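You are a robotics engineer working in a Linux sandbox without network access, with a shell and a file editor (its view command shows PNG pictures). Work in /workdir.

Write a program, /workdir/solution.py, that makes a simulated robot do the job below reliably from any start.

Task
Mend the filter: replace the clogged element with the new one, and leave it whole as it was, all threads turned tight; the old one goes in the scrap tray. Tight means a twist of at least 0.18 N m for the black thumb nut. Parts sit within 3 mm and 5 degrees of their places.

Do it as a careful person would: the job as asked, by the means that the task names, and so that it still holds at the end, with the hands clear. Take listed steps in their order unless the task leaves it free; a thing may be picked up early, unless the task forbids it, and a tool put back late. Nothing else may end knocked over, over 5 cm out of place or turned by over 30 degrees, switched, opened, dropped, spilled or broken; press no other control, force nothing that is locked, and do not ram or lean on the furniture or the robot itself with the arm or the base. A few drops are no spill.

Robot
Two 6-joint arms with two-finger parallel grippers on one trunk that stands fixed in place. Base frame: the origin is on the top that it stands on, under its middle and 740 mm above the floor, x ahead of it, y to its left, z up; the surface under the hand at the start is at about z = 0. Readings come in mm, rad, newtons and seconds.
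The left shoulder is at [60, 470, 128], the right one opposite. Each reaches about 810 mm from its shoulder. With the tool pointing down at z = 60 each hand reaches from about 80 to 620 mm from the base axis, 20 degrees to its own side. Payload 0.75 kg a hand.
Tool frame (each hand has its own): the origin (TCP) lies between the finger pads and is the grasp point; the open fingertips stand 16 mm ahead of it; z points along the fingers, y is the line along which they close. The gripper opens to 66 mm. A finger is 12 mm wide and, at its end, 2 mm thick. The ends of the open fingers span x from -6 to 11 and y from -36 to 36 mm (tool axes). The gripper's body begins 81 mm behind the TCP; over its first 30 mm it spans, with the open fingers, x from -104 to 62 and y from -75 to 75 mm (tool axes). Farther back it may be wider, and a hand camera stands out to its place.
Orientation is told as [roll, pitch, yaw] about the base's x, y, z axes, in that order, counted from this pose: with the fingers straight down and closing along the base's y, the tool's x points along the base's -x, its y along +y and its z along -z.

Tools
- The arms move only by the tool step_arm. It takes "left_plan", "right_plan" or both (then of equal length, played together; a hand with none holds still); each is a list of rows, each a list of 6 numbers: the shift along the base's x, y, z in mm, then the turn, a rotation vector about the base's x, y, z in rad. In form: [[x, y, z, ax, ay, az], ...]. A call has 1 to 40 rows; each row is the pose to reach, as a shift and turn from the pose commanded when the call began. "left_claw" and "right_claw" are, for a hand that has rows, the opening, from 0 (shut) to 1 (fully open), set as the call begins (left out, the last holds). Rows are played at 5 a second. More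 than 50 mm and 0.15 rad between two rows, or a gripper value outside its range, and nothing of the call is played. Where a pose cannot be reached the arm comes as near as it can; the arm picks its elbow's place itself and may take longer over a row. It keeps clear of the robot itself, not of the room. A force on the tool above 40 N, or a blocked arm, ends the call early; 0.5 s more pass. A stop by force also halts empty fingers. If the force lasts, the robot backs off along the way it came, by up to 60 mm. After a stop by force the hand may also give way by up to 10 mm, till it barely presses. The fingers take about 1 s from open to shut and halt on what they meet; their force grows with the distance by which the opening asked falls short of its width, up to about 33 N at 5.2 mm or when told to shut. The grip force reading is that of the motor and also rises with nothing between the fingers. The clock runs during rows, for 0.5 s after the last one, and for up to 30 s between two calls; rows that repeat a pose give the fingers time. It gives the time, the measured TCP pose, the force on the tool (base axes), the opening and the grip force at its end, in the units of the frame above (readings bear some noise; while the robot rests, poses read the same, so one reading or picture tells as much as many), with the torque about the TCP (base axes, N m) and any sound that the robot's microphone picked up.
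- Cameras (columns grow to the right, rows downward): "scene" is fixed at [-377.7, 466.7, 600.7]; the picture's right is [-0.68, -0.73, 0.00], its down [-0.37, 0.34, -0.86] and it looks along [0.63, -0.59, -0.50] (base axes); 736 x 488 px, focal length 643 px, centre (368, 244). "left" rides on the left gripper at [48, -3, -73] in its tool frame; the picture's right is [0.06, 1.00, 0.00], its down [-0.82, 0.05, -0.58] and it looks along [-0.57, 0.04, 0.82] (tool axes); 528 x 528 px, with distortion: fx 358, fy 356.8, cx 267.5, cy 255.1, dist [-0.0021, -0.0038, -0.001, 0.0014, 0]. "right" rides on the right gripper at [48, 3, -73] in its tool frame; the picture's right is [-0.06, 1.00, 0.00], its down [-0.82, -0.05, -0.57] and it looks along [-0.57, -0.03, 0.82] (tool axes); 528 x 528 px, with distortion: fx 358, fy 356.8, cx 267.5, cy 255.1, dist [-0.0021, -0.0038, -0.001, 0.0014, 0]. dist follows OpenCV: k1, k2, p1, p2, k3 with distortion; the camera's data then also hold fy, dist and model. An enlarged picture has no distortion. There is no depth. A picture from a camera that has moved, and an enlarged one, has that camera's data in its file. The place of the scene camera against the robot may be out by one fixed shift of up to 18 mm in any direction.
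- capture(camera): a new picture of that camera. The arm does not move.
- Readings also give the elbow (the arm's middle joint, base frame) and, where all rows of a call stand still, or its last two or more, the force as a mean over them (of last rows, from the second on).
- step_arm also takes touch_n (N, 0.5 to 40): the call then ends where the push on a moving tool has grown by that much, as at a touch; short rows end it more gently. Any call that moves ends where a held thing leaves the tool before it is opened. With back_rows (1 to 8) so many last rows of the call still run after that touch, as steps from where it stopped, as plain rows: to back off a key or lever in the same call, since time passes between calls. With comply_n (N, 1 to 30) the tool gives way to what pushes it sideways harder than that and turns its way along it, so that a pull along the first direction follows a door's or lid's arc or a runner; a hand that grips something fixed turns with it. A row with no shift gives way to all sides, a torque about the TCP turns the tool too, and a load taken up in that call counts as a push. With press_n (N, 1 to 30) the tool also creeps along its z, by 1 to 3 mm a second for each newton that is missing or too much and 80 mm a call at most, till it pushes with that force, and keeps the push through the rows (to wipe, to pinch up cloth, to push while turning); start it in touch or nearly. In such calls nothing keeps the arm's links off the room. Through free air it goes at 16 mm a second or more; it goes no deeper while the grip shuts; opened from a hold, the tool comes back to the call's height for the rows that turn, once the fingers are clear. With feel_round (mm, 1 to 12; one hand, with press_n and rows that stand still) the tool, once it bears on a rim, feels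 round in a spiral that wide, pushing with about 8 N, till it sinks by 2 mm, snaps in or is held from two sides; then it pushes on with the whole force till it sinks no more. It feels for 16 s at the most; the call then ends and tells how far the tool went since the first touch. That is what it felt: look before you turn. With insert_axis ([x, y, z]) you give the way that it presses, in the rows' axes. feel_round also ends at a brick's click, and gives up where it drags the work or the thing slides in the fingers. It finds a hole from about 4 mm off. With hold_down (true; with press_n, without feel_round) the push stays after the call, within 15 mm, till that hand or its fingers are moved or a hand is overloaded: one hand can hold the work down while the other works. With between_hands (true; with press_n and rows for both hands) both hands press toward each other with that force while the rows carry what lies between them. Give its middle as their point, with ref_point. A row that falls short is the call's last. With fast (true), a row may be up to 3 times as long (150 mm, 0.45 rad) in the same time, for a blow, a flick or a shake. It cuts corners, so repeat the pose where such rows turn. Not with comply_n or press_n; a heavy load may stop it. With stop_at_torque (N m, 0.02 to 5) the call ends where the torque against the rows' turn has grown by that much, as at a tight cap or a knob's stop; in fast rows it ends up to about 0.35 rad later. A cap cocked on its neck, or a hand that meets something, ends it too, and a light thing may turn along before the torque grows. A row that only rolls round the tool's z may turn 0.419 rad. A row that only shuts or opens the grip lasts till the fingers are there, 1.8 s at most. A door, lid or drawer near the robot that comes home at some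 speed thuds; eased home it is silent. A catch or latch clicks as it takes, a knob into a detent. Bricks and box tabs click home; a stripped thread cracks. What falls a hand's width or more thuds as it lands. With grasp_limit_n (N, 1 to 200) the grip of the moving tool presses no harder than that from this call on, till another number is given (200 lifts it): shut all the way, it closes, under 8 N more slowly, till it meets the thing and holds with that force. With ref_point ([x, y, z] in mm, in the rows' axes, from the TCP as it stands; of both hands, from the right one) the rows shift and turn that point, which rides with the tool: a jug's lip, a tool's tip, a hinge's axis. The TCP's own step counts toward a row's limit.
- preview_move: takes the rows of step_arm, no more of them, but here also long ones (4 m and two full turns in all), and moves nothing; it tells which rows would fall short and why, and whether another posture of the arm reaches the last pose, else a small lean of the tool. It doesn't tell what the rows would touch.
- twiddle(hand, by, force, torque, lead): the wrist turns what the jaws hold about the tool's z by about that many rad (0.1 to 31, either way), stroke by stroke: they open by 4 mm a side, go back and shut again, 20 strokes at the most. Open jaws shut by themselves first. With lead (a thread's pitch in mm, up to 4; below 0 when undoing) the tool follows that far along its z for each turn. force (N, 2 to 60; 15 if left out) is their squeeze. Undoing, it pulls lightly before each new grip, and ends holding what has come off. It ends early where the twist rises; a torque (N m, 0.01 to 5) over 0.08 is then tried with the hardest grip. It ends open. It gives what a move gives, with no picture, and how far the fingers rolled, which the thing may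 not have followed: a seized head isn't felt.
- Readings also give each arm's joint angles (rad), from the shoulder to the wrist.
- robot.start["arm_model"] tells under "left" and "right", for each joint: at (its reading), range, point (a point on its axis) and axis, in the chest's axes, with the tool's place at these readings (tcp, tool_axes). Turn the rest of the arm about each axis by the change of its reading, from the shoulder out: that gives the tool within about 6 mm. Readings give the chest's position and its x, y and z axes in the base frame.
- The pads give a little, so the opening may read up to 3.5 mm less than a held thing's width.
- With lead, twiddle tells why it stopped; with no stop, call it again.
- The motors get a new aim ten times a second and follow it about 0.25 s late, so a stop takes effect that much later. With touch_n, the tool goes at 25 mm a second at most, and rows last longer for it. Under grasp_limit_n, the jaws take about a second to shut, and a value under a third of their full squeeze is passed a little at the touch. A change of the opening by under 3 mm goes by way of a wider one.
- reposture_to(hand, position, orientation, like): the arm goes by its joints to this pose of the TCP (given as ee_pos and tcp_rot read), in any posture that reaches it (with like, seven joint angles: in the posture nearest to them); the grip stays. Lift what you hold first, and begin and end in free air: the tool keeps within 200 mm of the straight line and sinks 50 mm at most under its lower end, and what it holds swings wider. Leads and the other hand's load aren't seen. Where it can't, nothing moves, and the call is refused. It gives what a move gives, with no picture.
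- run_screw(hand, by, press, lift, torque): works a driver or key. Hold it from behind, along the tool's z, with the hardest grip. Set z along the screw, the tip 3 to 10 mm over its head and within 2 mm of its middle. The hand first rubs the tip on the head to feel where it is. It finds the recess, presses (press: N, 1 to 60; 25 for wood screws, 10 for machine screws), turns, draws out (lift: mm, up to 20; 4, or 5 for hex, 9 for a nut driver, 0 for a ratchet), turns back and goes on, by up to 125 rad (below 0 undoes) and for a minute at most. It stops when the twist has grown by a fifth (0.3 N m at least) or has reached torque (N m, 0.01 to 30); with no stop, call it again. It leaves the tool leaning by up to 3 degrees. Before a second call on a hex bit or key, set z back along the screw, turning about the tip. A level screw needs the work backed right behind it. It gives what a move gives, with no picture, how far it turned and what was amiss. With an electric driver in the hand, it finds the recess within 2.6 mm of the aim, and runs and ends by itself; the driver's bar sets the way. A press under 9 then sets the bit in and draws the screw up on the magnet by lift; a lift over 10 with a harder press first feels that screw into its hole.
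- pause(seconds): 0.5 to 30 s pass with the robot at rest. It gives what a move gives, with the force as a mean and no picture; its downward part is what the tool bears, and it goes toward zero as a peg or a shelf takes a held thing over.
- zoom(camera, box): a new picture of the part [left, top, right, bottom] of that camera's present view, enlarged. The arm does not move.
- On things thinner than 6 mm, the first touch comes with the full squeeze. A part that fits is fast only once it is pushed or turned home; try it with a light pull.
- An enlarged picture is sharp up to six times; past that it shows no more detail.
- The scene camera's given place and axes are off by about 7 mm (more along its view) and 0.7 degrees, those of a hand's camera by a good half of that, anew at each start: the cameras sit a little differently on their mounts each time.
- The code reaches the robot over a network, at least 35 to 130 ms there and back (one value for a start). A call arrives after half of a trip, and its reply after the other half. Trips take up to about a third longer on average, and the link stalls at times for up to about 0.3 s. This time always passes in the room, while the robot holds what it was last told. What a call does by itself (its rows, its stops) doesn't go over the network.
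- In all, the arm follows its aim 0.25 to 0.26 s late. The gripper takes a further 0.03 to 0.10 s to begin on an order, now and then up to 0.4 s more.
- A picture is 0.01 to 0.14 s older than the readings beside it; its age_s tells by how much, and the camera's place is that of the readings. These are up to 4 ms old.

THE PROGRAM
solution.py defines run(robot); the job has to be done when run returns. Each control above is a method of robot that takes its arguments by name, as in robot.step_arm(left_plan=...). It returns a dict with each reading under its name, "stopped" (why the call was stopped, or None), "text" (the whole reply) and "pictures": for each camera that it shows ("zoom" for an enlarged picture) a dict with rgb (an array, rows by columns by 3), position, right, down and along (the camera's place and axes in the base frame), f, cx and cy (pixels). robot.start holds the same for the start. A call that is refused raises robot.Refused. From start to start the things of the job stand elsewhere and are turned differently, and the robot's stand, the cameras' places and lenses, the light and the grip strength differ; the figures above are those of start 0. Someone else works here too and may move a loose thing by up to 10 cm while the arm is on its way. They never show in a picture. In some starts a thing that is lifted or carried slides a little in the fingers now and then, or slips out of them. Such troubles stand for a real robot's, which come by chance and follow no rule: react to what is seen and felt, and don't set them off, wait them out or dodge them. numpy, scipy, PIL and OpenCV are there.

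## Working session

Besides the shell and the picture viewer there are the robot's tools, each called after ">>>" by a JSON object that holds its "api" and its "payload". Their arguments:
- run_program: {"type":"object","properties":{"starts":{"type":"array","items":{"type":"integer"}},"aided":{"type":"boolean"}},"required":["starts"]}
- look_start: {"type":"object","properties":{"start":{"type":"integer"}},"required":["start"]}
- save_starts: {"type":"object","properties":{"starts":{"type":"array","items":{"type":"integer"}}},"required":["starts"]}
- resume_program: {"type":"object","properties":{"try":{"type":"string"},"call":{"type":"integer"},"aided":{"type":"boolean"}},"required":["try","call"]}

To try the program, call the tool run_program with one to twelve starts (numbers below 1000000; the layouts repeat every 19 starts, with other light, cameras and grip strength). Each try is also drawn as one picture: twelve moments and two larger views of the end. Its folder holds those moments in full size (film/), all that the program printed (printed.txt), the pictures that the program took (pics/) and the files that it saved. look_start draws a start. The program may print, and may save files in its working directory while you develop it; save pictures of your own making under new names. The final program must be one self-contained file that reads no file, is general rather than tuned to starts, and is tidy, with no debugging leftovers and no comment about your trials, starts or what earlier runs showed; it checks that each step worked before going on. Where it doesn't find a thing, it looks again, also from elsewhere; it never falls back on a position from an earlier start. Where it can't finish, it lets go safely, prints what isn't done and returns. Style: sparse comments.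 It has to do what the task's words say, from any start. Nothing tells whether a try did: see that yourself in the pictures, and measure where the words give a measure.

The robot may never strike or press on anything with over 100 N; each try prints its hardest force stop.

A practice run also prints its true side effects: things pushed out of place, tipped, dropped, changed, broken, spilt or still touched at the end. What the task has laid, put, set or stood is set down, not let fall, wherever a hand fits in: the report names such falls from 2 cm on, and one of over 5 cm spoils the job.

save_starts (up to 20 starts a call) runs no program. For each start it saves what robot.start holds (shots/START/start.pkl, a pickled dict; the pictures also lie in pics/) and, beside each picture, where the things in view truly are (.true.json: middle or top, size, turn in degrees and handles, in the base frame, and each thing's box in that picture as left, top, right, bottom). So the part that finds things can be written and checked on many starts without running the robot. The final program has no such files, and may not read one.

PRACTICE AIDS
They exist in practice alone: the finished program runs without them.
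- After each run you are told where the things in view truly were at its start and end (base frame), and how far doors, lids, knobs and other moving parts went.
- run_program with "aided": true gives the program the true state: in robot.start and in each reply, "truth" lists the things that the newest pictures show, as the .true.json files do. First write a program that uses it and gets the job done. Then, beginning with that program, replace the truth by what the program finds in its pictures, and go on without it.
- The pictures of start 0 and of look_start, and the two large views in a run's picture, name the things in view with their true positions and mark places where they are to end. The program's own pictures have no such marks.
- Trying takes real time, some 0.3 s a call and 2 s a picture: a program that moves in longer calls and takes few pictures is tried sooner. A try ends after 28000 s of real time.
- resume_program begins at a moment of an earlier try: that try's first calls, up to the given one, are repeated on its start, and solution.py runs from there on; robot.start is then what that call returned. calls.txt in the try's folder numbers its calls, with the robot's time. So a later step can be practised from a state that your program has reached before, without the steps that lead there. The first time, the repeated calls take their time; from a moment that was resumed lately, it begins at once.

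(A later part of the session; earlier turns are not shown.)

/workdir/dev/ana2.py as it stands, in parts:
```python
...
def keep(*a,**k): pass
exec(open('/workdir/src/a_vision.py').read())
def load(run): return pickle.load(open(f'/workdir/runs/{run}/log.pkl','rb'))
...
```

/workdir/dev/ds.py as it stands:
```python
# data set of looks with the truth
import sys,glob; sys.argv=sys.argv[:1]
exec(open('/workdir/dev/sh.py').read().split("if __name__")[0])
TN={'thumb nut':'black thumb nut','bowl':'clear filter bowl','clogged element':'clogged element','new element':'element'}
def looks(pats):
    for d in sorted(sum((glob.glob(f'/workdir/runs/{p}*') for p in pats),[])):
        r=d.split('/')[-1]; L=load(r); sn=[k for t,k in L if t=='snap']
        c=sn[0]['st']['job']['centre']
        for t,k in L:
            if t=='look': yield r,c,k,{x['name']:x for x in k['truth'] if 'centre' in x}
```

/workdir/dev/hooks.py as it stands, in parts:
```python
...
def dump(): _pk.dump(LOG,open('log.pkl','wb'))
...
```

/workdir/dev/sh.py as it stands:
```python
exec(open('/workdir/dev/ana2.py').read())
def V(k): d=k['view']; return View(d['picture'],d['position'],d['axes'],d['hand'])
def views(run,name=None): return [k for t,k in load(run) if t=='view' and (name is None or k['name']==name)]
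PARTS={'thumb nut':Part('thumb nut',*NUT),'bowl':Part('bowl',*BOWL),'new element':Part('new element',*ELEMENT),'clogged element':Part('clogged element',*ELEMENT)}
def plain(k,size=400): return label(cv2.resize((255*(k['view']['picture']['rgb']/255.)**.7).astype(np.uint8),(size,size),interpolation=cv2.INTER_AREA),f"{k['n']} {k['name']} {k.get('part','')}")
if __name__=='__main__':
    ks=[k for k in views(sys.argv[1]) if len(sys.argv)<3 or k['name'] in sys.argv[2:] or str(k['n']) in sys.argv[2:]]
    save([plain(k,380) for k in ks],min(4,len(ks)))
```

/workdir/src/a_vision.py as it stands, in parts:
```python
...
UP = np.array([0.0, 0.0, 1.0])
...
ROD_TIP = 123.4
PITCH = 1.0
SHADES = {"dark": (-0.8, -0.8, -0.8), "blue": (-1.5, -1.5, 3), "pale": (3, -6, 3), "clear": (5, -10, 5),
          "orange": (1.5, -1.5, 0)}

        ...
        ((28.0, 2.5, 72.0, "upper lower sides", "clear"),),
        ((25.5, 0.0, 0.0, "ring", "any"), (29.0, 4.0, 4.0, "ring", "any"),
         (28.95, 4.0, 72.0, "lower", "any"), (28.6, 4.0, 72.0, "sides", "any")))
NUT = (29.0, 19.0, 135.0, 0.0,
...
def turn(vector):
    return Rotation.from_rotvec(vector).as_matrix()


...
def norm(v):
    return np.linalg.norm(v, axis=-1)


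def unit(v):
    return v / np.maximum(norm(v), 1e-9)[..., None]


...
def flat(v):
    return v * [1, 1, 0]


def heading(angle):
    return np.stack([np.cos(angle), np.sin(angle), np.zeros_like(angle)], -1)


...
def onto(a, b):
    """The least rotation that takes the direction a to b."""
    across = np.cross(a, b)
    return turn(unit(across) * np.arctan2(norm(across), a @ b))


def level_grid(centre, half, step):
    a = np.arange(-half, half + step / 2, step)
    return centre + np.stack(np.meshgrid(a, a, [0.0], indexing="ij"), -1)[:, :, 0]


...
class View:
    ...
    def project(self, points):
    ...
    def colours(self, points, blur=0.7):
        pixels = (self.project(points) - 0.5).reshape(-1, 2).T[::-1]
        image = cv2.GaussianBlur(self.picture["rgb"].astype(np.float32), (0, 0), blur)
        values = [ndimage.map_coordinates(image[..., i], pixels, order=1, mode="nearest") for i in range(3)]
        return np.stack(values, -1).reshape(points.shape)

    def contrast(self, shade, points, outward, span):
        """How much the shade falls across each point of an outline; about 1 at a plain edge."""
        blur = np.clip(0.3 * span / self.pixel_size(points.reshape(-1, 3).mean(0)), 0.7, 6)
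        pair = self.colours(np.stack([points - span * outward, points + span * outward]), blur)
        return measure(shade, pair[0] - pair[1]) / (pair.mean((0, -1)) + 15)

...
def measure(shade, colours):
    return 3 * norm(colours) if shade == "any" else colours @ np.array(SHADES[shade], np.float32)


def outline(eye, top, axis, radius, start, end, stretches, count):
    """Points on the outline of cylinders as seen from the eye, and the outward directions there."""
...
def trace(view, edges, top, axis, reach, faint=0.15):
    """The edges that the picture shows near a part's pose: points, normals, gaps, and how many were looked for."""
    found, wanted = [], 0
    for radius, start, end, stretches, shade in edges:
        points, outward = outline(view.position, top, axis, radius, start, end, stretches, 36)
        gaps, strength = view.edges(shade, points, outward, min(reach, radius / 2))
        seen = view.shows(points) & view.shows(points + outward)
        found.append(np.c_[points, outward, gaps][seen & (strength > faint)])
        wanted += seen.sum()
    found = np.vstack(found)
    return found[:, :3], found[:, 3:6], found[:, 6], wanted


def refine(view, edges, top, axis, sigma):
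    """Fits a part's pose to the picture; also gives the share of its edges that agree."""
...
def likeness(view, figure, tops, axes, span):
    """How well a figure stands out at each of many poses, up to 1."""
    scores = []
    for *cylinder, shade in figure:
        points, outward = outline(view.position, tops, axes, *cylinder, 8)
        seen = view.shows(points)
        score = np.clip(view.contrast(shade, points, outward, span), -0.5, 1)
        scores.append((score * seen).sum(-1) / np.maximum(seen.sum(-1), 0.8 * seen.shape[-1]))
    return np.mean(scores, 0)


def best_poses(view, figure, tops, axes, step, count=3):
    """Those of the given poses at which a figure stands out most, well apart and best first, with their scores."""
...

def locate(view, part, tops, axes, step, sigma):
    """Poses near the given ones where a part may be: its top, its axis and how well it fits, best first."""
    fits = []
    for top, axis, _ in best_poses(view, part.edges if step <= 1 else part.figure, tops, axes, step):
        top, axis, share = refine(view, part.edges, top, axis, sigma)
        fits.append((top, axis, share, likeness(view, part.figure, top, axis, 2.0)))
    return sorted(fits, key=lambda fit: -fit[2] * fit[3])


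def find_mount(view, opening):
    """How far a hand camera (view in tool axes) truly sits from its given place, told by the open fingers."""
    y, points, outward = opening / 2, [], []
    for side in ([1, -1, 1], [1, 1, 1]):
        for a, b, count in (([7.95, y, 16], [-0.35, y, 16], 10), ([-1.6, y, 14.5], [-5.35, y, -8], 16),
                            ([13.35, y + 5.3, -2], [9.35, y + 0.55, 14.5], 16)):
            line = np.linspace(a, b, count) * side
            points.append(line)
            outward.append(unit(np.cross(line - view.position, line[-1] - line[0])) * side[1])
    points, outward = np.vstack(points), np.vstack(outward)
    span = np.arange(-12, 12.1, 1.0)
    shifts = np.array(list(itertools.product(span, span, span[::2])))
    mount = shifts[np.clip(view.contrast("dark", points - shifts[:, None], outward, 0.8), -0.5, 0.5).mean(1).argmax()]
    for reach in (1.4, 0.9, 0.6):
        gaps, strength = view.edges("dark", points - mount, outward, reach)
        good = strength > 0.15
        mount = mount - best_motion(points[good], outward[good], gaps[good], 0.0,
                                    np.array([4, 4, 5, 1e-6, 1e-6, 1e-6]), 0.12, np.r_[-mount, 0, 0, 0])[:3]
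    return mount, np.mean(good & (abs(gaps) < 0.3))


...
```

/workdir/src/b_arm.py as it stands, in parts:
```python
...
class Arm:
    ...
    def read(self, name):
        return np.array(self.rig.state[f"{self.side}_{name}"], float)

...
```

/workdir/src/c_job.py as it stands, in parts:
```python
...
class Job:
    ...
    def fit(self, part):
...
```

View /workdir/pics/m.png

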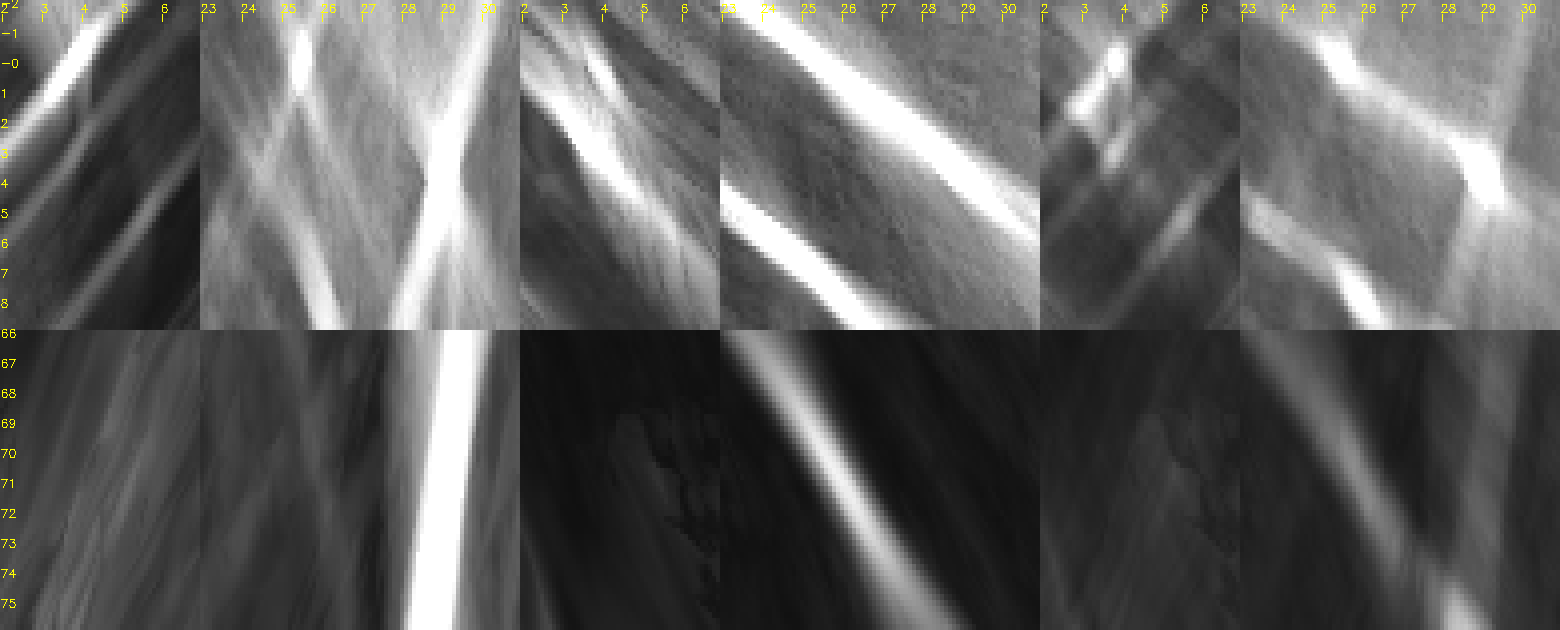

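```bash
cd /workdir; python - <<'EOF'
s=open('src/a_vision.py').read()
s=s.replace('''        ((25.5, 0.0, 0.0, "ring", "any"), (29.0, 4.0, 4.0, "ring", "any"),
         (28.95, 4.0, 72.0, "lower", "any"), (28.6, 4.0, 72.0, "sides", "any")))''','''        ((25.5, 0.0, 0.0, "ring", "any"), (29.0, 4.0, 4.0, "ring", "any"), (3.75, 0.0, 0.0, "ring", "any"),
         (26.3, 8.0, 8.0, "upper", "any"), (28.95, 4.0, 72.0, "lower", "any"), (28.6, 4.0, 72.0, "sides", "any")))''')
s=s.replace('''        found.append(np.c_[points, outward, gaps][seen & (strength > faint)])''','''        spread = norm(np.gradient(view.project(points), axis=0)) > 0.3
        found.append(np.c_[points, outward, gaps][seen & spread & (strength > faint)])''')
s=s.replace('''        score = np.clip(view.contrast(shade, points, outward, span), -0.5, 1)
''','''        score = np.clip(view.contrast(shade, points, outward, span) * (GAIN if shade == "any" else 1), -0.5, 1)
''').replace("PITCH = 1.0\n","PITCH = 1.0\nGAIN = 2\n")
s=s.replace('''        fits.append((top, axis, share, likeness(view, part.figure, top, axis, 2.0)))
    return sorted(fits, key=lambda fit: -fit[2] * fit[3])''','''        fits.append((top, axis, share, likeness(view, part.figure, top, axis, 2.0), _))
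    return sorted(fits, key=lambda fit: -fit[2])''').replace("tops, axes, step):\n        top, axis, share","tops, axes, step, 6):\n        top, axis, share")
open('src/a_vision.py','w').write(s)
EOF
cat > dev/t2.py <<'EOF'
exec(open('/workdir/dev/ds.py').read())
import time
np.set_printoptions(precision=1)
for d in sorted(glob.glob('/workdir/runs/02[34]*')):
    r=d.split('/')[-1]; L=load(r)
    for t,k in L:
        if t!='view' or k['name']!='load' or k['part']!='bowl': continue
        v=V(k); part=PARTS[k['part']]; p,R,op=v.hand; t0=time.time()
        x,z,a=np.meshgrid(np.arange(-4,5.),np.arange(-4,25.),np.arange(-3,4)*.05)
        lt=(k['top']-p)@R; la=k['axis']@R
        tops=p+(lt+np.stack([x,0*x,z],-1))@R.T; axes=(turn(a.reshape(-1,1)*[0,1,0])@la).reshape(tops.shape)@R.T
        f=locate(v,part,tops,axes,1,[2,2,2,.03,.03,.03])
        g=[]
        for q in f:
            if all(norm(q[0]-w[0])>1.5 for w in g): g.append(q)
        s=' | '.join(f'{((q[0]-p)@R-lt)[::2]} {np.degrees((q[1]@R-la)[0]):.0f} {q[2]:.2f} c{q[4]:.2f}' for q in g[:3])
        print(r[9:],k['n'],s,flush=True)
EOF
python dev/t2.py | sed 's/  */ /g' | cut -c1-130
```

```text
11 96 [0. 0.2] -0 0.79 c0.80 | [0.9 6.8] 1 0.58 c0.78 | [0.4 2.8] 0 0.57 c0.79
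12 100 [-0.8 6.5] -1 0.80 c0.77 | [ 0.2 14.6] -0 0.49 c0.65 | [ 2.2 12. ] 1 0.41 c0.66
12 185 [0.1 0.4] -0 0.70 c0.75 | [-2.6 1.1] -3 0.46 c0.76 | [-0.2 4.2] 10 0.43 c0.73
13 91 [-0.1 0.2] -0 0.80 c0.85 | [0.6 7. ] 1 0.53 c0.66 | [-1.7 7.4] -1 0.39 c0.66
13 175 [-0.1 0. ] -0 0.77 c0.86 | [1. 6.7] 1 0.50 c0.78 | [-4.7 1. ] -6 0.38 c0.79
14 99 [-0.5 0.5] -0 0.83 c0.90 | [0.3 7.4] 1 0.56 c0.76 | [-3.3 -6. ] -3 0.47 c0.72
14 180 [-0. -0.] -1 0.79 c0.93 | [0.3 6.8] -1 0.49 c0.77 | [-1.8 2.8] 3 0.44 c0.77
15 102 [-0.8 15.5] -1 0.73 c0.68 | [4.1 4.5] 3 0.42 c0.70 | [-0.2 7. ] -1 0.41 c0.71
15 191 [0.4 0.2] 0 0.72 c0.84 | [-1.5 0.9] -1 0.55 c0.82 | [ 3.2 -2.7] -1 0.40 c0.81
16 112 [-0.8 0. ] 0 0.79 c0.68 | [-0.5 7. ] 1 0.54 c0.63 | [1.2 5.8] 2 0.43 c0.67
16 196 [-0.3 0. ] -0 0.75 c0.87 | [0.8 6.5] 1 0.59 c0.80 | [ 4. -2.8] 3 0.51 c0.86
17 107 [ 0.2 -0.1] 0 0.74 c0.87 | [0.7 6.7] 1 0.57 c0.75 | [-0.3 3.6] -0 0.51 c0.67
17 190 [-0.2 0.1] -0 0.66 c0.85 | [-1.7 0.4] -2 0.52 c0.81 | [ 4.8 -3.6] 2 0.46 c0.82
18 98 [0.6 2.8] 1 0.85 c0.81 | [1. 9.6] 1 0.56 c0.68 | [-4.6 4.6] -4 0.50 c0.73
18 181 [-0.7 9.6] -1 0.77 c0.80 | [2.1 5.4] 0 0.46 c0.77 | [-2.1 -2.4] -4 0.41 c0.74
18 207 [-0.2 5.1] 0 0.78 c0.78 | [-0.4 -2.7] -0 0.52 c0.77 | [-2. -0.8] -9 0.40 c0.81
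3 95 [0.3 0.1] -0 0.84 c0.91 | [-3. 1.3] -3 0.54 c0.81 | [1.2 6.8] 1 0.53 c0.75
5 95 [0.4 0.2] 0 0.76 c0.82 | [0.9 7. ] 1 0.61 c0.75 | [ 1.1 14.7] 2 0.52 c0.72
8 99 [0. 0.] 0 0.79 c0.88 | [0.6 6.9] 1 0.55 c0.77 | [-2.5 0.7] -2 0.50 c0.80
8 179 [-0.2 0.4] 0 0.73 c0.83 | [ 3.6 -1.5] 3 0.50 c0.74 | [-4.3 0.7] -3 0.42 c0.80
9 97 [-0. 0.1] 0 0.85 c0.68 | [0.9 6.7] 1 0.58 c0.75 | [ 1.2 13.3] 2 0.42 c0.64
```

```bash
cd /workdir; cat > dev/t5.py <<'EOF'
exec(open('/workdir/dev/ds.py').read())
import time
np.set_printoptions(precision=1)
data=[]
for d in sorted(glob.glob('/workdir/runs/024*')):
    for k in views(d.split('/')[-1],'load'): data.append((d[-7:],k))
def search(v,part,top,axis,count):
    p,R,op=v.hand
    x,z,a=np.meshgrid(np.arange(-4,5.),np.arange(-4,25.),np.arange(-3,4)*.05)
    tops=top+np.stack([x,0*x,z],-1)@R.T; axes=(turn(a.reshape(-1,1)*R[:,1])@axis).reshape(tops.shape)
    return sorted([refine(v,part.edges,t,a,[2,2,2,.03,.03,.03]) for t,a,_ in best_poses(v,part.edges,tops,axes,1,count)],key=lambda f:-f[2])
ref=[search(V(k),PARTS[k['part']],k['top'],k['axis'],10)[0] for _,k in data]
m0=measure
for G,A,count in ((2,3,5),(1,6,5),(1,3,5),(1,4.5,8)):
    GAIN=G
    def measure(shade,c): return A*norm(c) if shade=='any' else m0(shade,c)
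    rng=np.random.default_rng(0); res={}
    for (r,k),(t0,a0,s0) in zip(data,ref):
        v=V(k); R=v.hand[1]; part=PARTS[k['part']]
        for i in range(2):
            f=search(v,part,t0+R@[rng.uniform(-2,2),rng.uniform(-.4,.4),-rng.uniform(-2,16)],turn(R[:,1]*rng.uniform(-.1,.1))@a0,count)
            e=norm(f[0][0]-t0); o=[q[2] for q in f if norm(q[0]-t0)>3]
            res.setdefault(k['part'][-4:],[]).append((e,f[0][2],max(o+[0])))
    print(G,A,count)
    for n,x in res.items():
        x=np.array(x); print('  ',n,len(x),'err',np.percentile(x[:,0],[50,90,100]),'bad',(x[:,0]>2.5).sum(),'share',(np.percentile(x[:,1],[0,10,50])*100).round(),'other',(np.percentile(x[:,2],[50,90,100])*100).round(),flush=True)
EOF
time python dev/t5.py
```

```text
2 3 5
    nut 40 err [0.1 0.3 0.5] bad 0 share [71. 76. 81.] other [ 0. 60. 78.]
   bowl 42 err [0.  0.  0.3] bad 0 share [61. 71. 77.] other [49. 57. 62.]
   ment 34 err [0.  0.  0.6] bad 0 share [89. 91. 93.] other [ 0. 52. 60.]
1 6 5
    nut 40 err [0.1 0.3 0.5] bad 0 share [71. 76. 81.] other [ 0. 64. 79.]
   bowl 42 err [0.  0.  0.1] bad 0 share [72. 75. 82.] other [52. 59. 61.]
   ment 34 err [0.  0.  0.3] bad 0 share [91. 91. 93.] other [ 0. 47. 66.]
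1 3 5
    nut 40 err [0.1 0.2 0.3] bad 0 share [71. 76. 81.] other [ 0. 56. 75.]
   bowl 42 err [ 0.   0.1 13.2] bad 2 share [38. 71. 78.] other [50. 58. 62.]
   ment 34 err [0.  0.  0.3] bad 0 share [90. 91. 93.] other [ 0. 45. 60.]
1 4.5 8
    nut 40 err [0.1 0.3 0.4] bad 0 share [71. 76. 81.] other [54. 61. 66.]
   bowl 42 err [0.  0.1 0.3] bad 0 share [61. 74. 81.] other [55. 61. 64.]
   ment 34 err [0.  0.  0.3] bad 0 share [91. 91. 93.] other [43. 53. 64.]
real	2m29.549s
user	2m29.577s
sys	0m0.144s
```

```bash
cd /workdir; python - <<'EOF'
s=open('src/a_vision.py').read()
s=s.replace('''view.contrast(shade, points, outward, span) * (GAIN if shade == "any" else 1), -0.5, 1)''','''view.contrast(shade, points, outward, span), -0.5, 1)''').replace("GAIN = 2\n","")
s=s.replace('return 3 * norm(colours) if shade == "any"','return 6 * norm(colours) if shade == "any"')
a=s.index('def locate('); b=s.index('def find_mount(')
s=s[:a]+'''def locate(view, part, tops, axes, step, sigma):
    """Poses near the given ones where a part may be: top, axis, share of agreeing edges and likeness; best first."""
    fits = []
    for top, axis, _ in best_poses(view, part.edges if step <= 1 else part.figure, tops, axes, step, 5):
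        top, axis, share = refine(view, part.edges, top, axis, sigma)
        fits.append((top, axis, share, likeness(view, part.figure, top, axis, 2.0)))
    return sorted(fits, key=lambda fit: -fit[2])


'''+s[b:]
open('src/a_vision.py','w').write(s)
EOF
grep -n "GAIN\|6 \* norm" src/a_vision.py
cat > dev/t6.py <<'EOF'
exec(open('/workdir/dev/ds.py').read())
np.set_printoptions(precision=1)
res={}
for d in sorted(glob.glob('/workdir/runs/024*')):
    r=d.split('/')[-1]; L=load(r); c=[k for t,k in L if t=='snap'][0]['st']['job']['centre']
    for k in views(r,'pinpoint'):
        v=V(k); part=PARTS[k['part']]
        fitted=norm(flat(k['top']-c))<15
        tops=level_grid(k['top'],20,2.)[:,:,None]+UP*(np.arange(-4,15,2.) if fitted else np.zeros(1))[:,None]
        f=locate(v,part,tops,UP,2,[2,2,2,.01,.01,.01])
        g=[]
        for q in f:
            if all(norm(q[0]-w[0])>2.5 for w in g): g.append(q)
        res.setdefault((k['part'],fitted),[]).append((r[9:],k['n'],[(q[0]-k['top'],q[2],q[3]) for q in g[:2]]))
for key,x in res.items():
    sh=np.array([a[2][0][1] for a in x]); lk=np.array([a[2][0][2] for a in x]); ot=np.array([a[2][1][1] if len(a[2])>1 else 0 for a in x])
    print(key,len(x),'share',(np.percentile(sh,[0,10,50])*100).round(),'like',(np.percentile(lk,[0,10,50])*100).round(),'other',(np.percentile(ot,[50,90,100])*100).round())
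    for a in x:
        if a[2][0][1]<.62 or norm(a[2][0][0])>7 or (len(a[2])>1 and a[2][1][1]>a[2][0][1]-.08): print('    ',a[0],a[1],' | '.join(f'{q[0]} {q[1]:.2f} {q[2]:.2f}' for q in a[2]))
EOF
time python dev/t6.py
```

```text
180:    return 6 * norm(colours) if shade == "any" else colours @ np.array(SHADES[shade], np.float32)
('bowl', np.True_) 32 share [29. 34. 40.] like [ 6. 13. 21.] other [37. 44. 47.]
     11 86 [-19.6   9.7  10. ] 0.40 0.37 | [-19.9   5.3   4.2] 0.39 0.48
     11 89 [-6.7  0.4  6.7] 0.38 0.20 | [-17.6   1.6   3.6] 0.33 0.28
     12 92 [-10.9   0.4  10.2] 0.47 0.21 | [-4.8  0.6  5.3] 0.44 0.20
     12 202 [17.6 -0.5  1.5] 0.38 0.47 | [20.   0.2 -4.8] 0.35 0.51
     13 83 [-18.9  -5.3   7.7] 0.33 0.72 | [-18.1  -4.8  -0.9] 0.30 0.14
     13 86 [-5.5  2.8  7.1] 0.39 0.06 | [-12.9   2.3   8.8] 0.37 0.23
     13 188 [20.2  0.  -4.3] 0.39 0.39 | [-5.5  0.1 11.7] 0.35 0.33
     14 93 [-11.8   0.4   9.7] 0.51 0.18 | [-4.3 -1.4 -2.1] 0.39 0.21
     14 195 [18.5 -2.  -0.2] 0.38 0.41 | [ 3.9 -9.1  2.7] 0.37 0.26
     15 92 [-11.5   0.1  10.2] 0.46 0.23 | [-5.1  4.2 -0.9] 0.42 0.14
     15 207 [ 4.2 -7.   0.2] 0.38 0.25 | [20.7  0.  -5.2] 0.37 0.47
     16 99 [-16.9   5.9   3.3] 0.29 0.53 | [-19.7  16.3   5.3] 0.28 0.38
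     16 101 [-12.2   0.8  10.7] 0.51 0.08 | [-7.9 -0.9  5.3] 0.35 0.27
     16 206 [-6.1 -7.7 11.9] 0.39 0.16 | [19.3 -0.2 -3.5] 0.38 0.54
     17 205 [4.  7.2 0.9] 0.36 0.24 | [19.9  0.3 -3.3] 0.35 0.46
     18 90 [-11.2   2.    2.5] 0.46 0.22 | [-14.3 -17.3   9.8] 0.34 0.22
     18 227 [19.1 -0.2  0.7] 0.44 0.43 | [20.1 -0.4 -3.2] 0.41 0.46
     3 86 [-19.4  11.6   3.5] 0.36 0.61 | [-19.3  -0.2  -3.2] 0.34 0.57
     3 89 [-16.4   4.    8.6] 0.35 0.18 | [-6.1 -8.5 -3.8] 0.20 0.22
     5 86 [-18.7 -19.8  14.2] 0.41 0.18 | [-15.6   4.2  15.4] 0.41 0.24
     5 88 [-13.7  -0.3  11.7] 0.48 0.13 | [ 5.5 -7.8 -3.7] 0.42 0.16
     8 90 [-16.6 -18.    6.5] 0.34 0.20 | [-16.6 -20.6  -4.4] 0.33 0.21
     8 92 [-11.6   3.8  10.4] 0.40 0.24 | [-8.6  0.5  1.2] 0.37 0.27
     8 190 [20.2 -2.4 -3.9] 0.38 0.47 | [19.3 -4.5  5.9] 0.33 0.44
     9 85 [-20.1  -5.6  11.2] 0.32 0.81 | [-18.1   5.6  -1.2] 0.29 0.78
     9 87 [-15.5   2.3   7.6] 0.48 0.21 | [-15.1   2.2  -0.3] 0.33 0.06
('clogged element', np.True_) 22 share [80. 83. 87.] like [48. 57. 62.] other [32. 44. 48.]
     5 113 [ 5.6  4.8 -3.9] 0.85 0.70 | [4.9 7.8 6.3] 0.33 0.30
('new element', np.False_) 16 share [89. 92. 93.] like [92. 93. 94.] other [14. 17. 18.]
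     17 155 [-8.9 -4.6 -4.1] 0.92 0.94 | [-3.5 -1.5 -0.3] 0.17 0.24
('new element', np.True_) 8 share [83. 84. 86.] like [56. 57. 60.] other [14. 22. 22.]Traceback (most recent call last):
  File "/workdir/dev/t6.py", line 16, in <module>
    sh=np.array([a[2][0][1] for a in x]); lk=np.array([a[2][0][2] for a in x]); ot=np.array([a[2][1][1] if len(a[2])>1 else 0 for a in x])
                 ~~~~^^^
IndexError: list index out of range

real	0m30.656s
user	0m30.049s
sys	0m0.591s
```

```bash
cd /workdir; python - <<'EOF'
s=open('dev/t6.py').read()
s=s.replace("""        tops=level_grid(k['top'],20,2.)[:,:,None]+UP*(np.arange(-4,15,2.) if fitted else np.zeros(1))[:,None]
        f=locate(v,part,tops,UP,2,[2,2,2,.01,.01,.01])
""","""        tops=level_grid(k['top'],16,1.)[:,:,None]+UP*(np.arange(-4,13,2.) if fitted else np.arange(-4,5,2.))[:,None]
        f=locate(v,part,tops,UP,1,[2,2,2,.01,.01,.01])
        if not f: print('none',r,k['n']); continue
""")
open('dev/t6.py','w').write(s)
EOF
time python dev/t6.py
```

```text
('bowl', np.True_) 32 share [67. 70. 78.] like [ 0.  9. 15.] other [55. 61. 66.]
('clogged element', np.True_) 22 share [80. 83. 87.] like [48. 57. 62.] other [36. 43. 51.]
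     5 113 [ 5.6  4.8 -3.9] 0.85 0.70 | [4.9 8.8 7. ] 0.33 0.29
('new element', np.False_) 16 share [89. 92. 93.] like [92. 93. 94.] other [12. 22. 29.]
     17 155 [-8.9 -4.6 -4.1] 0.92 0.94 | [-3.  -5.5 -0.8] 0.18 0.14
('new element', np.True_) 8 share [83. 84. 86.] like [56. 57. 60.] other [25. 29. 33.]
('bowl', np.False_) 17 share [ 8. 78. 84.] like [-9. 70. 82.] other [39. 54. 55.]
     16 177 [ 11.  -14.6   0.1] 0.08 -0.09 | [  8.6 -12.7   0.8] 0.07 -0.07
('thumb nut', np.False_) 17 share [20. 81. 85.] like [-6. 83. 94.] other [54. 71. 77.]
     18 232 [-4.3 16.6  2.8] 0.20 -0.06 | [-13.6  16.8  -2.3] 0.20 -0.07
('thumb nut', np.True_) 8 share [72. 75. 77.] like [47. 48. 50.] other [70. 73. 76.]
     12 276 [ 0.5 -0.1 -1.7] 0.77 0.51 | [-0.4 -0.   1. ] 0.71 0.49
     13 262 [ 0.5 -0.  -2.1] 0.76 0.47 | [-0.3 -0.   0.5] 0.72 0.48
     15 275 [-0.2 -0.1  0. ] 0.77 0.48 | [ 0.6 -0.  -2.5] 0.72 0.49
     16 287 [-0.6 -0.1  1.1] 0.77 0.49 | [ 0.7 -0.1 -2.6] 0.76 0.48
     8 274 [ 0.5 -0.1 -2. ] 0.72 0.50 | [-0.4  0.   0.6] 0.70 0.49
('clogged element', np.False_) 2 share [97. 97. 97.] like [93. 94. 95.] other [30. 34. 35.]
real	0m45.750s
user	0m45.565s
sys	0m0.372s
```

```bash
cd /workdir; cat > dev/t7.py <<'EOF'
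exec(open('/workdir/dev/ds.py').read())
np.set_printoptions(precision=2)
rows=[]
for r,c,k,T in looks(['024']):
    v=V(k)
    if v.focal[0]>420 or k['load'] or v.position[2]<270: continue
    for name in ('thumb nut','bowl','new element'):
        part=PARTS[name]
        f=locate(v,part,level_grid(flat(v.position)+[90,0,part.height],240,3.),UP,3,[2,2,2,.01,.01,.01])
        ts=[T[n] for n in ([TN[name]] if 'element' not in name else ['element','clogged element']) if n in T]
        ts=[t for t in ts if t['centre'][2]<45]
        for top,axis,sh,lk in f:
            d=[norm(flat(top-np.array(t['centre']))) for t in ts]
            who=ts[int(np.argmin(d))]['name'] if d and min(d)<(28 if k['side']=='right' else 45) else None
            col=None
            if who and 'element' in name:
                cap=np.median(v.colours(top+13*heading(np.arange(16)*np.pi/8)),0)
                P,N=outline(v.position,top,UP,19,10,46,'sides',8); toward=unit(flat(v.position-top))
                side=np.mean(v.colours(top+19.3*(turn(UP*np.linspace(-.8,.8,25)[:,None])@toward)-UP*np.linspace(12,44,5)[:,None,None]).reshape(-1,3),0)
                col=(cap,side)
            rows.append((r,k['n'],k['side'],name,top,sh,lk,who,col))
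pickle.dump(rows,open('/tmp/rows.pkl','wb'))
EOF
time python dev/t7.py; cat > dev/t8.py <<'EOF'
import pickle,numpy as np
np.set_printoptions(precision=2,suppress=True,linewidth=200)
rows=pickle.load(open('/tmp/rows.pkl','rb'))
for name in ('thumb nut','bowl','new element'):
    best={}
    for x in rows:
        if x[3]==name and x[7]: best[x[0],x[1],x[7]]=max(best.get((x[0],x[1],x[7]),(0,0,0)),(x[5]*x[6],x[5],x[6]))
    t=np.array(sorted(best.values())); f=sorted([(x[5]*x[6],x[5],x[6],x[0],x[1],x[4]) for x in rows if x[3]==name and not x[7]],key=lambda a:-a[0])
    print(name,len(t),'true',[f'{a:.2f}/{b:.2f}' for _,a,b in t[:14]]); print('  false',[f'{a[1]:.2f}/{a[2]:.2f} {a[3][9:]}:{a[4]}' for a in f[:8]])
for who in('element','clogged element'):
    x=[a for a in rows if a[7]==who and a[5]*a[6]>.5]; cap=np.array([a[8][0] for a in x]); side=np.array([a[8][1] for a in x]); P=lambda v:np.percentile(v,[0,10,50,90,100])
    print(who,len(x),'B-R/B',P(1-cap[:,0]/cap[:,2]),'B-G/B',P(1-cap[:,1]/cap[:,2]),'side/capB',P(side.mean(1)/cap[:,2]),'sideB/R',P(side[:,2]/side[:,0]),cap[0],side[0])
EOF
python dev/t8.py
```

```text
thumb nut 25 true ['0.40/0.68', '0.47/0.62', '0.74/0.43', '0.58/0.61', '0.80/0.77', '0.75/0.83', '0.78/0.82', '0.84/0.79', '0.79/0.84', '0.82/0.86', '0.79/0.90', '0.82/0.87', '0.84/0.91', '0.85/0.91']
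  false ['0.65/0.68 14:24', '0.62/0.68 9:18', '0.60/0.71 14:26', '0.58/0.66 9:155', '0.56/0.63 3:20', '0.64/0.54 5:24', '0.57/0.60 9:20', '0.56/0.60 9:157']
bowl 17 true ['0.68/0.48', '0.63/0.60', '0.57/0.67', '0.84/0.53', '0.73/0.64', '0.80/0.59', '0.84/0.70', '0.77/0.78', '0.80/0.76', '0.81/0.76', '0.76/0.84', '0.79/0.83', '0.88/0.84', '0.79/0.94']
  false ['0.38/0.85 17:115', '0.51/0.61 12:204', '0.58/0.52 9:16', '0.51/0.58 14:197', '0.40/0.72 14:24', '0.46/0.62 3:12', '0.45/0.62 9:155', '0.49/0.56 12:18']
new element 62 true ['0.37/0.31', '0.45/0.38', '0.97/0.19', '0.91/0.25', '0.87/0.26', '0.64/0.64', '0.77/0.58', '0.89/0.55', '0.86/0.62', '0.74/0.74', '0.73/0.88', '0.99/0.66', '0.73/0.91', '0.77/0.87']
  false ['0.59/0.46 13:20', '0.56/0.46 14:26', '0.55/0.44 17:150', '0.51/0.47 8:166', '0.53/0.40 17:8', '0.46/0.44 17:12', '0.41/0.44 9:18', '0.38/0.42 9:20']
element 54 B-R/B [0.74 0.77 0.83 0.87 0.9 ] B-G/B [0.36 0.37 0.41 0.42 0.43] side/capB [0.28 0.51 0.76 0.92 1.01] sideB/R [0.76 0.86 0.99 1.47 3.17] [ 41.71 119.31 188.47] [177.5  164.47 150.32]
real	2m24.996s
user	2m22.595s
sys	0m2.555s
Traceback (most recent call last):
  File "/workdir/dev/t8.py", line 12, in <module>
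    print(who,len(x),'B-R/B',P(1-cap[:,0]/cap[:,2]),'B-G/B',P(1-cap[:,1]/cap[:,2]),'side/capB',P(side.mean(1)/cap[:,2]),'sideB/R',P(side[:,2]/side[:,0]),cap[0],side[0])
                                 ~~~^^^^^
IndexError: too many indices for array: array is 1-dimensional, but 2 were indexed
```

```bash
cd /workdir; cat > dev/t9.py <<'EOF'
exec(open('/workdir/dev/ds.py').read())
np.set_printoptions(precision=2)
res={}
for d in sorted(glob.glob('/workdir/runs/02[0134]*')):
    r=d.split('/')[-1]
    for k in views(r):
        if 'element' not in k.get('part',''): continue
        v=V(k); part=PARTS[k['part']]
        top,axis,sh=refine(v,part.edges,k['top'],k.get('axis',UP),[2,2,2,.03,.03,.03])
        if sh<.7: continue
        cap=np.median(v.colours(top+13*heading(np.arange(16)*np.pi/8)@onto(UP,axis).T),0)
        toward=unit(flat(v.position-top))
        side=np.median(v.colours(top+19.3*(turn(UP*np.linspace(-.8,.8,25)[:,None])@toward)-axis*np.linspace(12,44,5)[:,None,None]).reshape(-1,3),0)
        res.setdefault(k['part'],[]).append((r,k['n'],cap,side))
P=lambda v:np.percentile(v,[0,5,50,95,100])
for who,x in res.items():
    x=[a for a in x if not(a[0]=='024_start9' and who.startswith('clog') and a[1]>115)]
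    cap=np.array([a[2] for a in x]); side=np.array([a[3] for a in x])
    print(who,len(x),'B-R/B',P(1-cap[:,0]/cap[:,2]),'B-G/B',P(1-cap[:,1]/cap[:,2]),'B',P(cap[:,2]),'B-R',P(cap[:,2]-cap[:,0]),'side',P(side.mean(1)),'\n',cap[::12].astype(int).tolist(),'\n',side[::12].astype(int).tolist())
EOF
python dev/t9.py
```

```text
clogged element 52 B-R/B [0.29 0.31 0.4  0.49 0.54] B-G/B [0.15 0.16 0.21 0.26 0.27] B [ 68.17  88.84 111.09 128.85 146.04] B-R [30.28 31.14 43.73 54.35 55.95] side [44.28 49.15 60.61 84.01 97.56] 
 [[71, 92, 114], [70, 85, 106], [68, 94, 114], [48, 75, 101], [53, 68, 84]] 
 [[82, 64, 39], [83, 57, 27], [86, 67, 32], [71, 55, 31], [79, 57, 29]]
new element 63 B-R/B [0.61 0.64 0.77 0.82 0.85] B-G/B [0.31 0.35 0.39 0.43 0.44] B [144.72 163.79 200.72 239.66 254.45] B-R [121.46 128.17 151.82 174.44 186.1 ] side [ 87.17 123.8  215.26 248.49 254.2 ] 
 [[47, 128, 208], [51, 115, 195], [83, 159, 254], [54, 121, 188], [50, 131, 226], [39, 118, 204]] 
 [[203, 195, 186], [190, 190, 194], [132, 133, 130], [207, 190, 177], [212, 213, 215], [232, 226, 226]]
```

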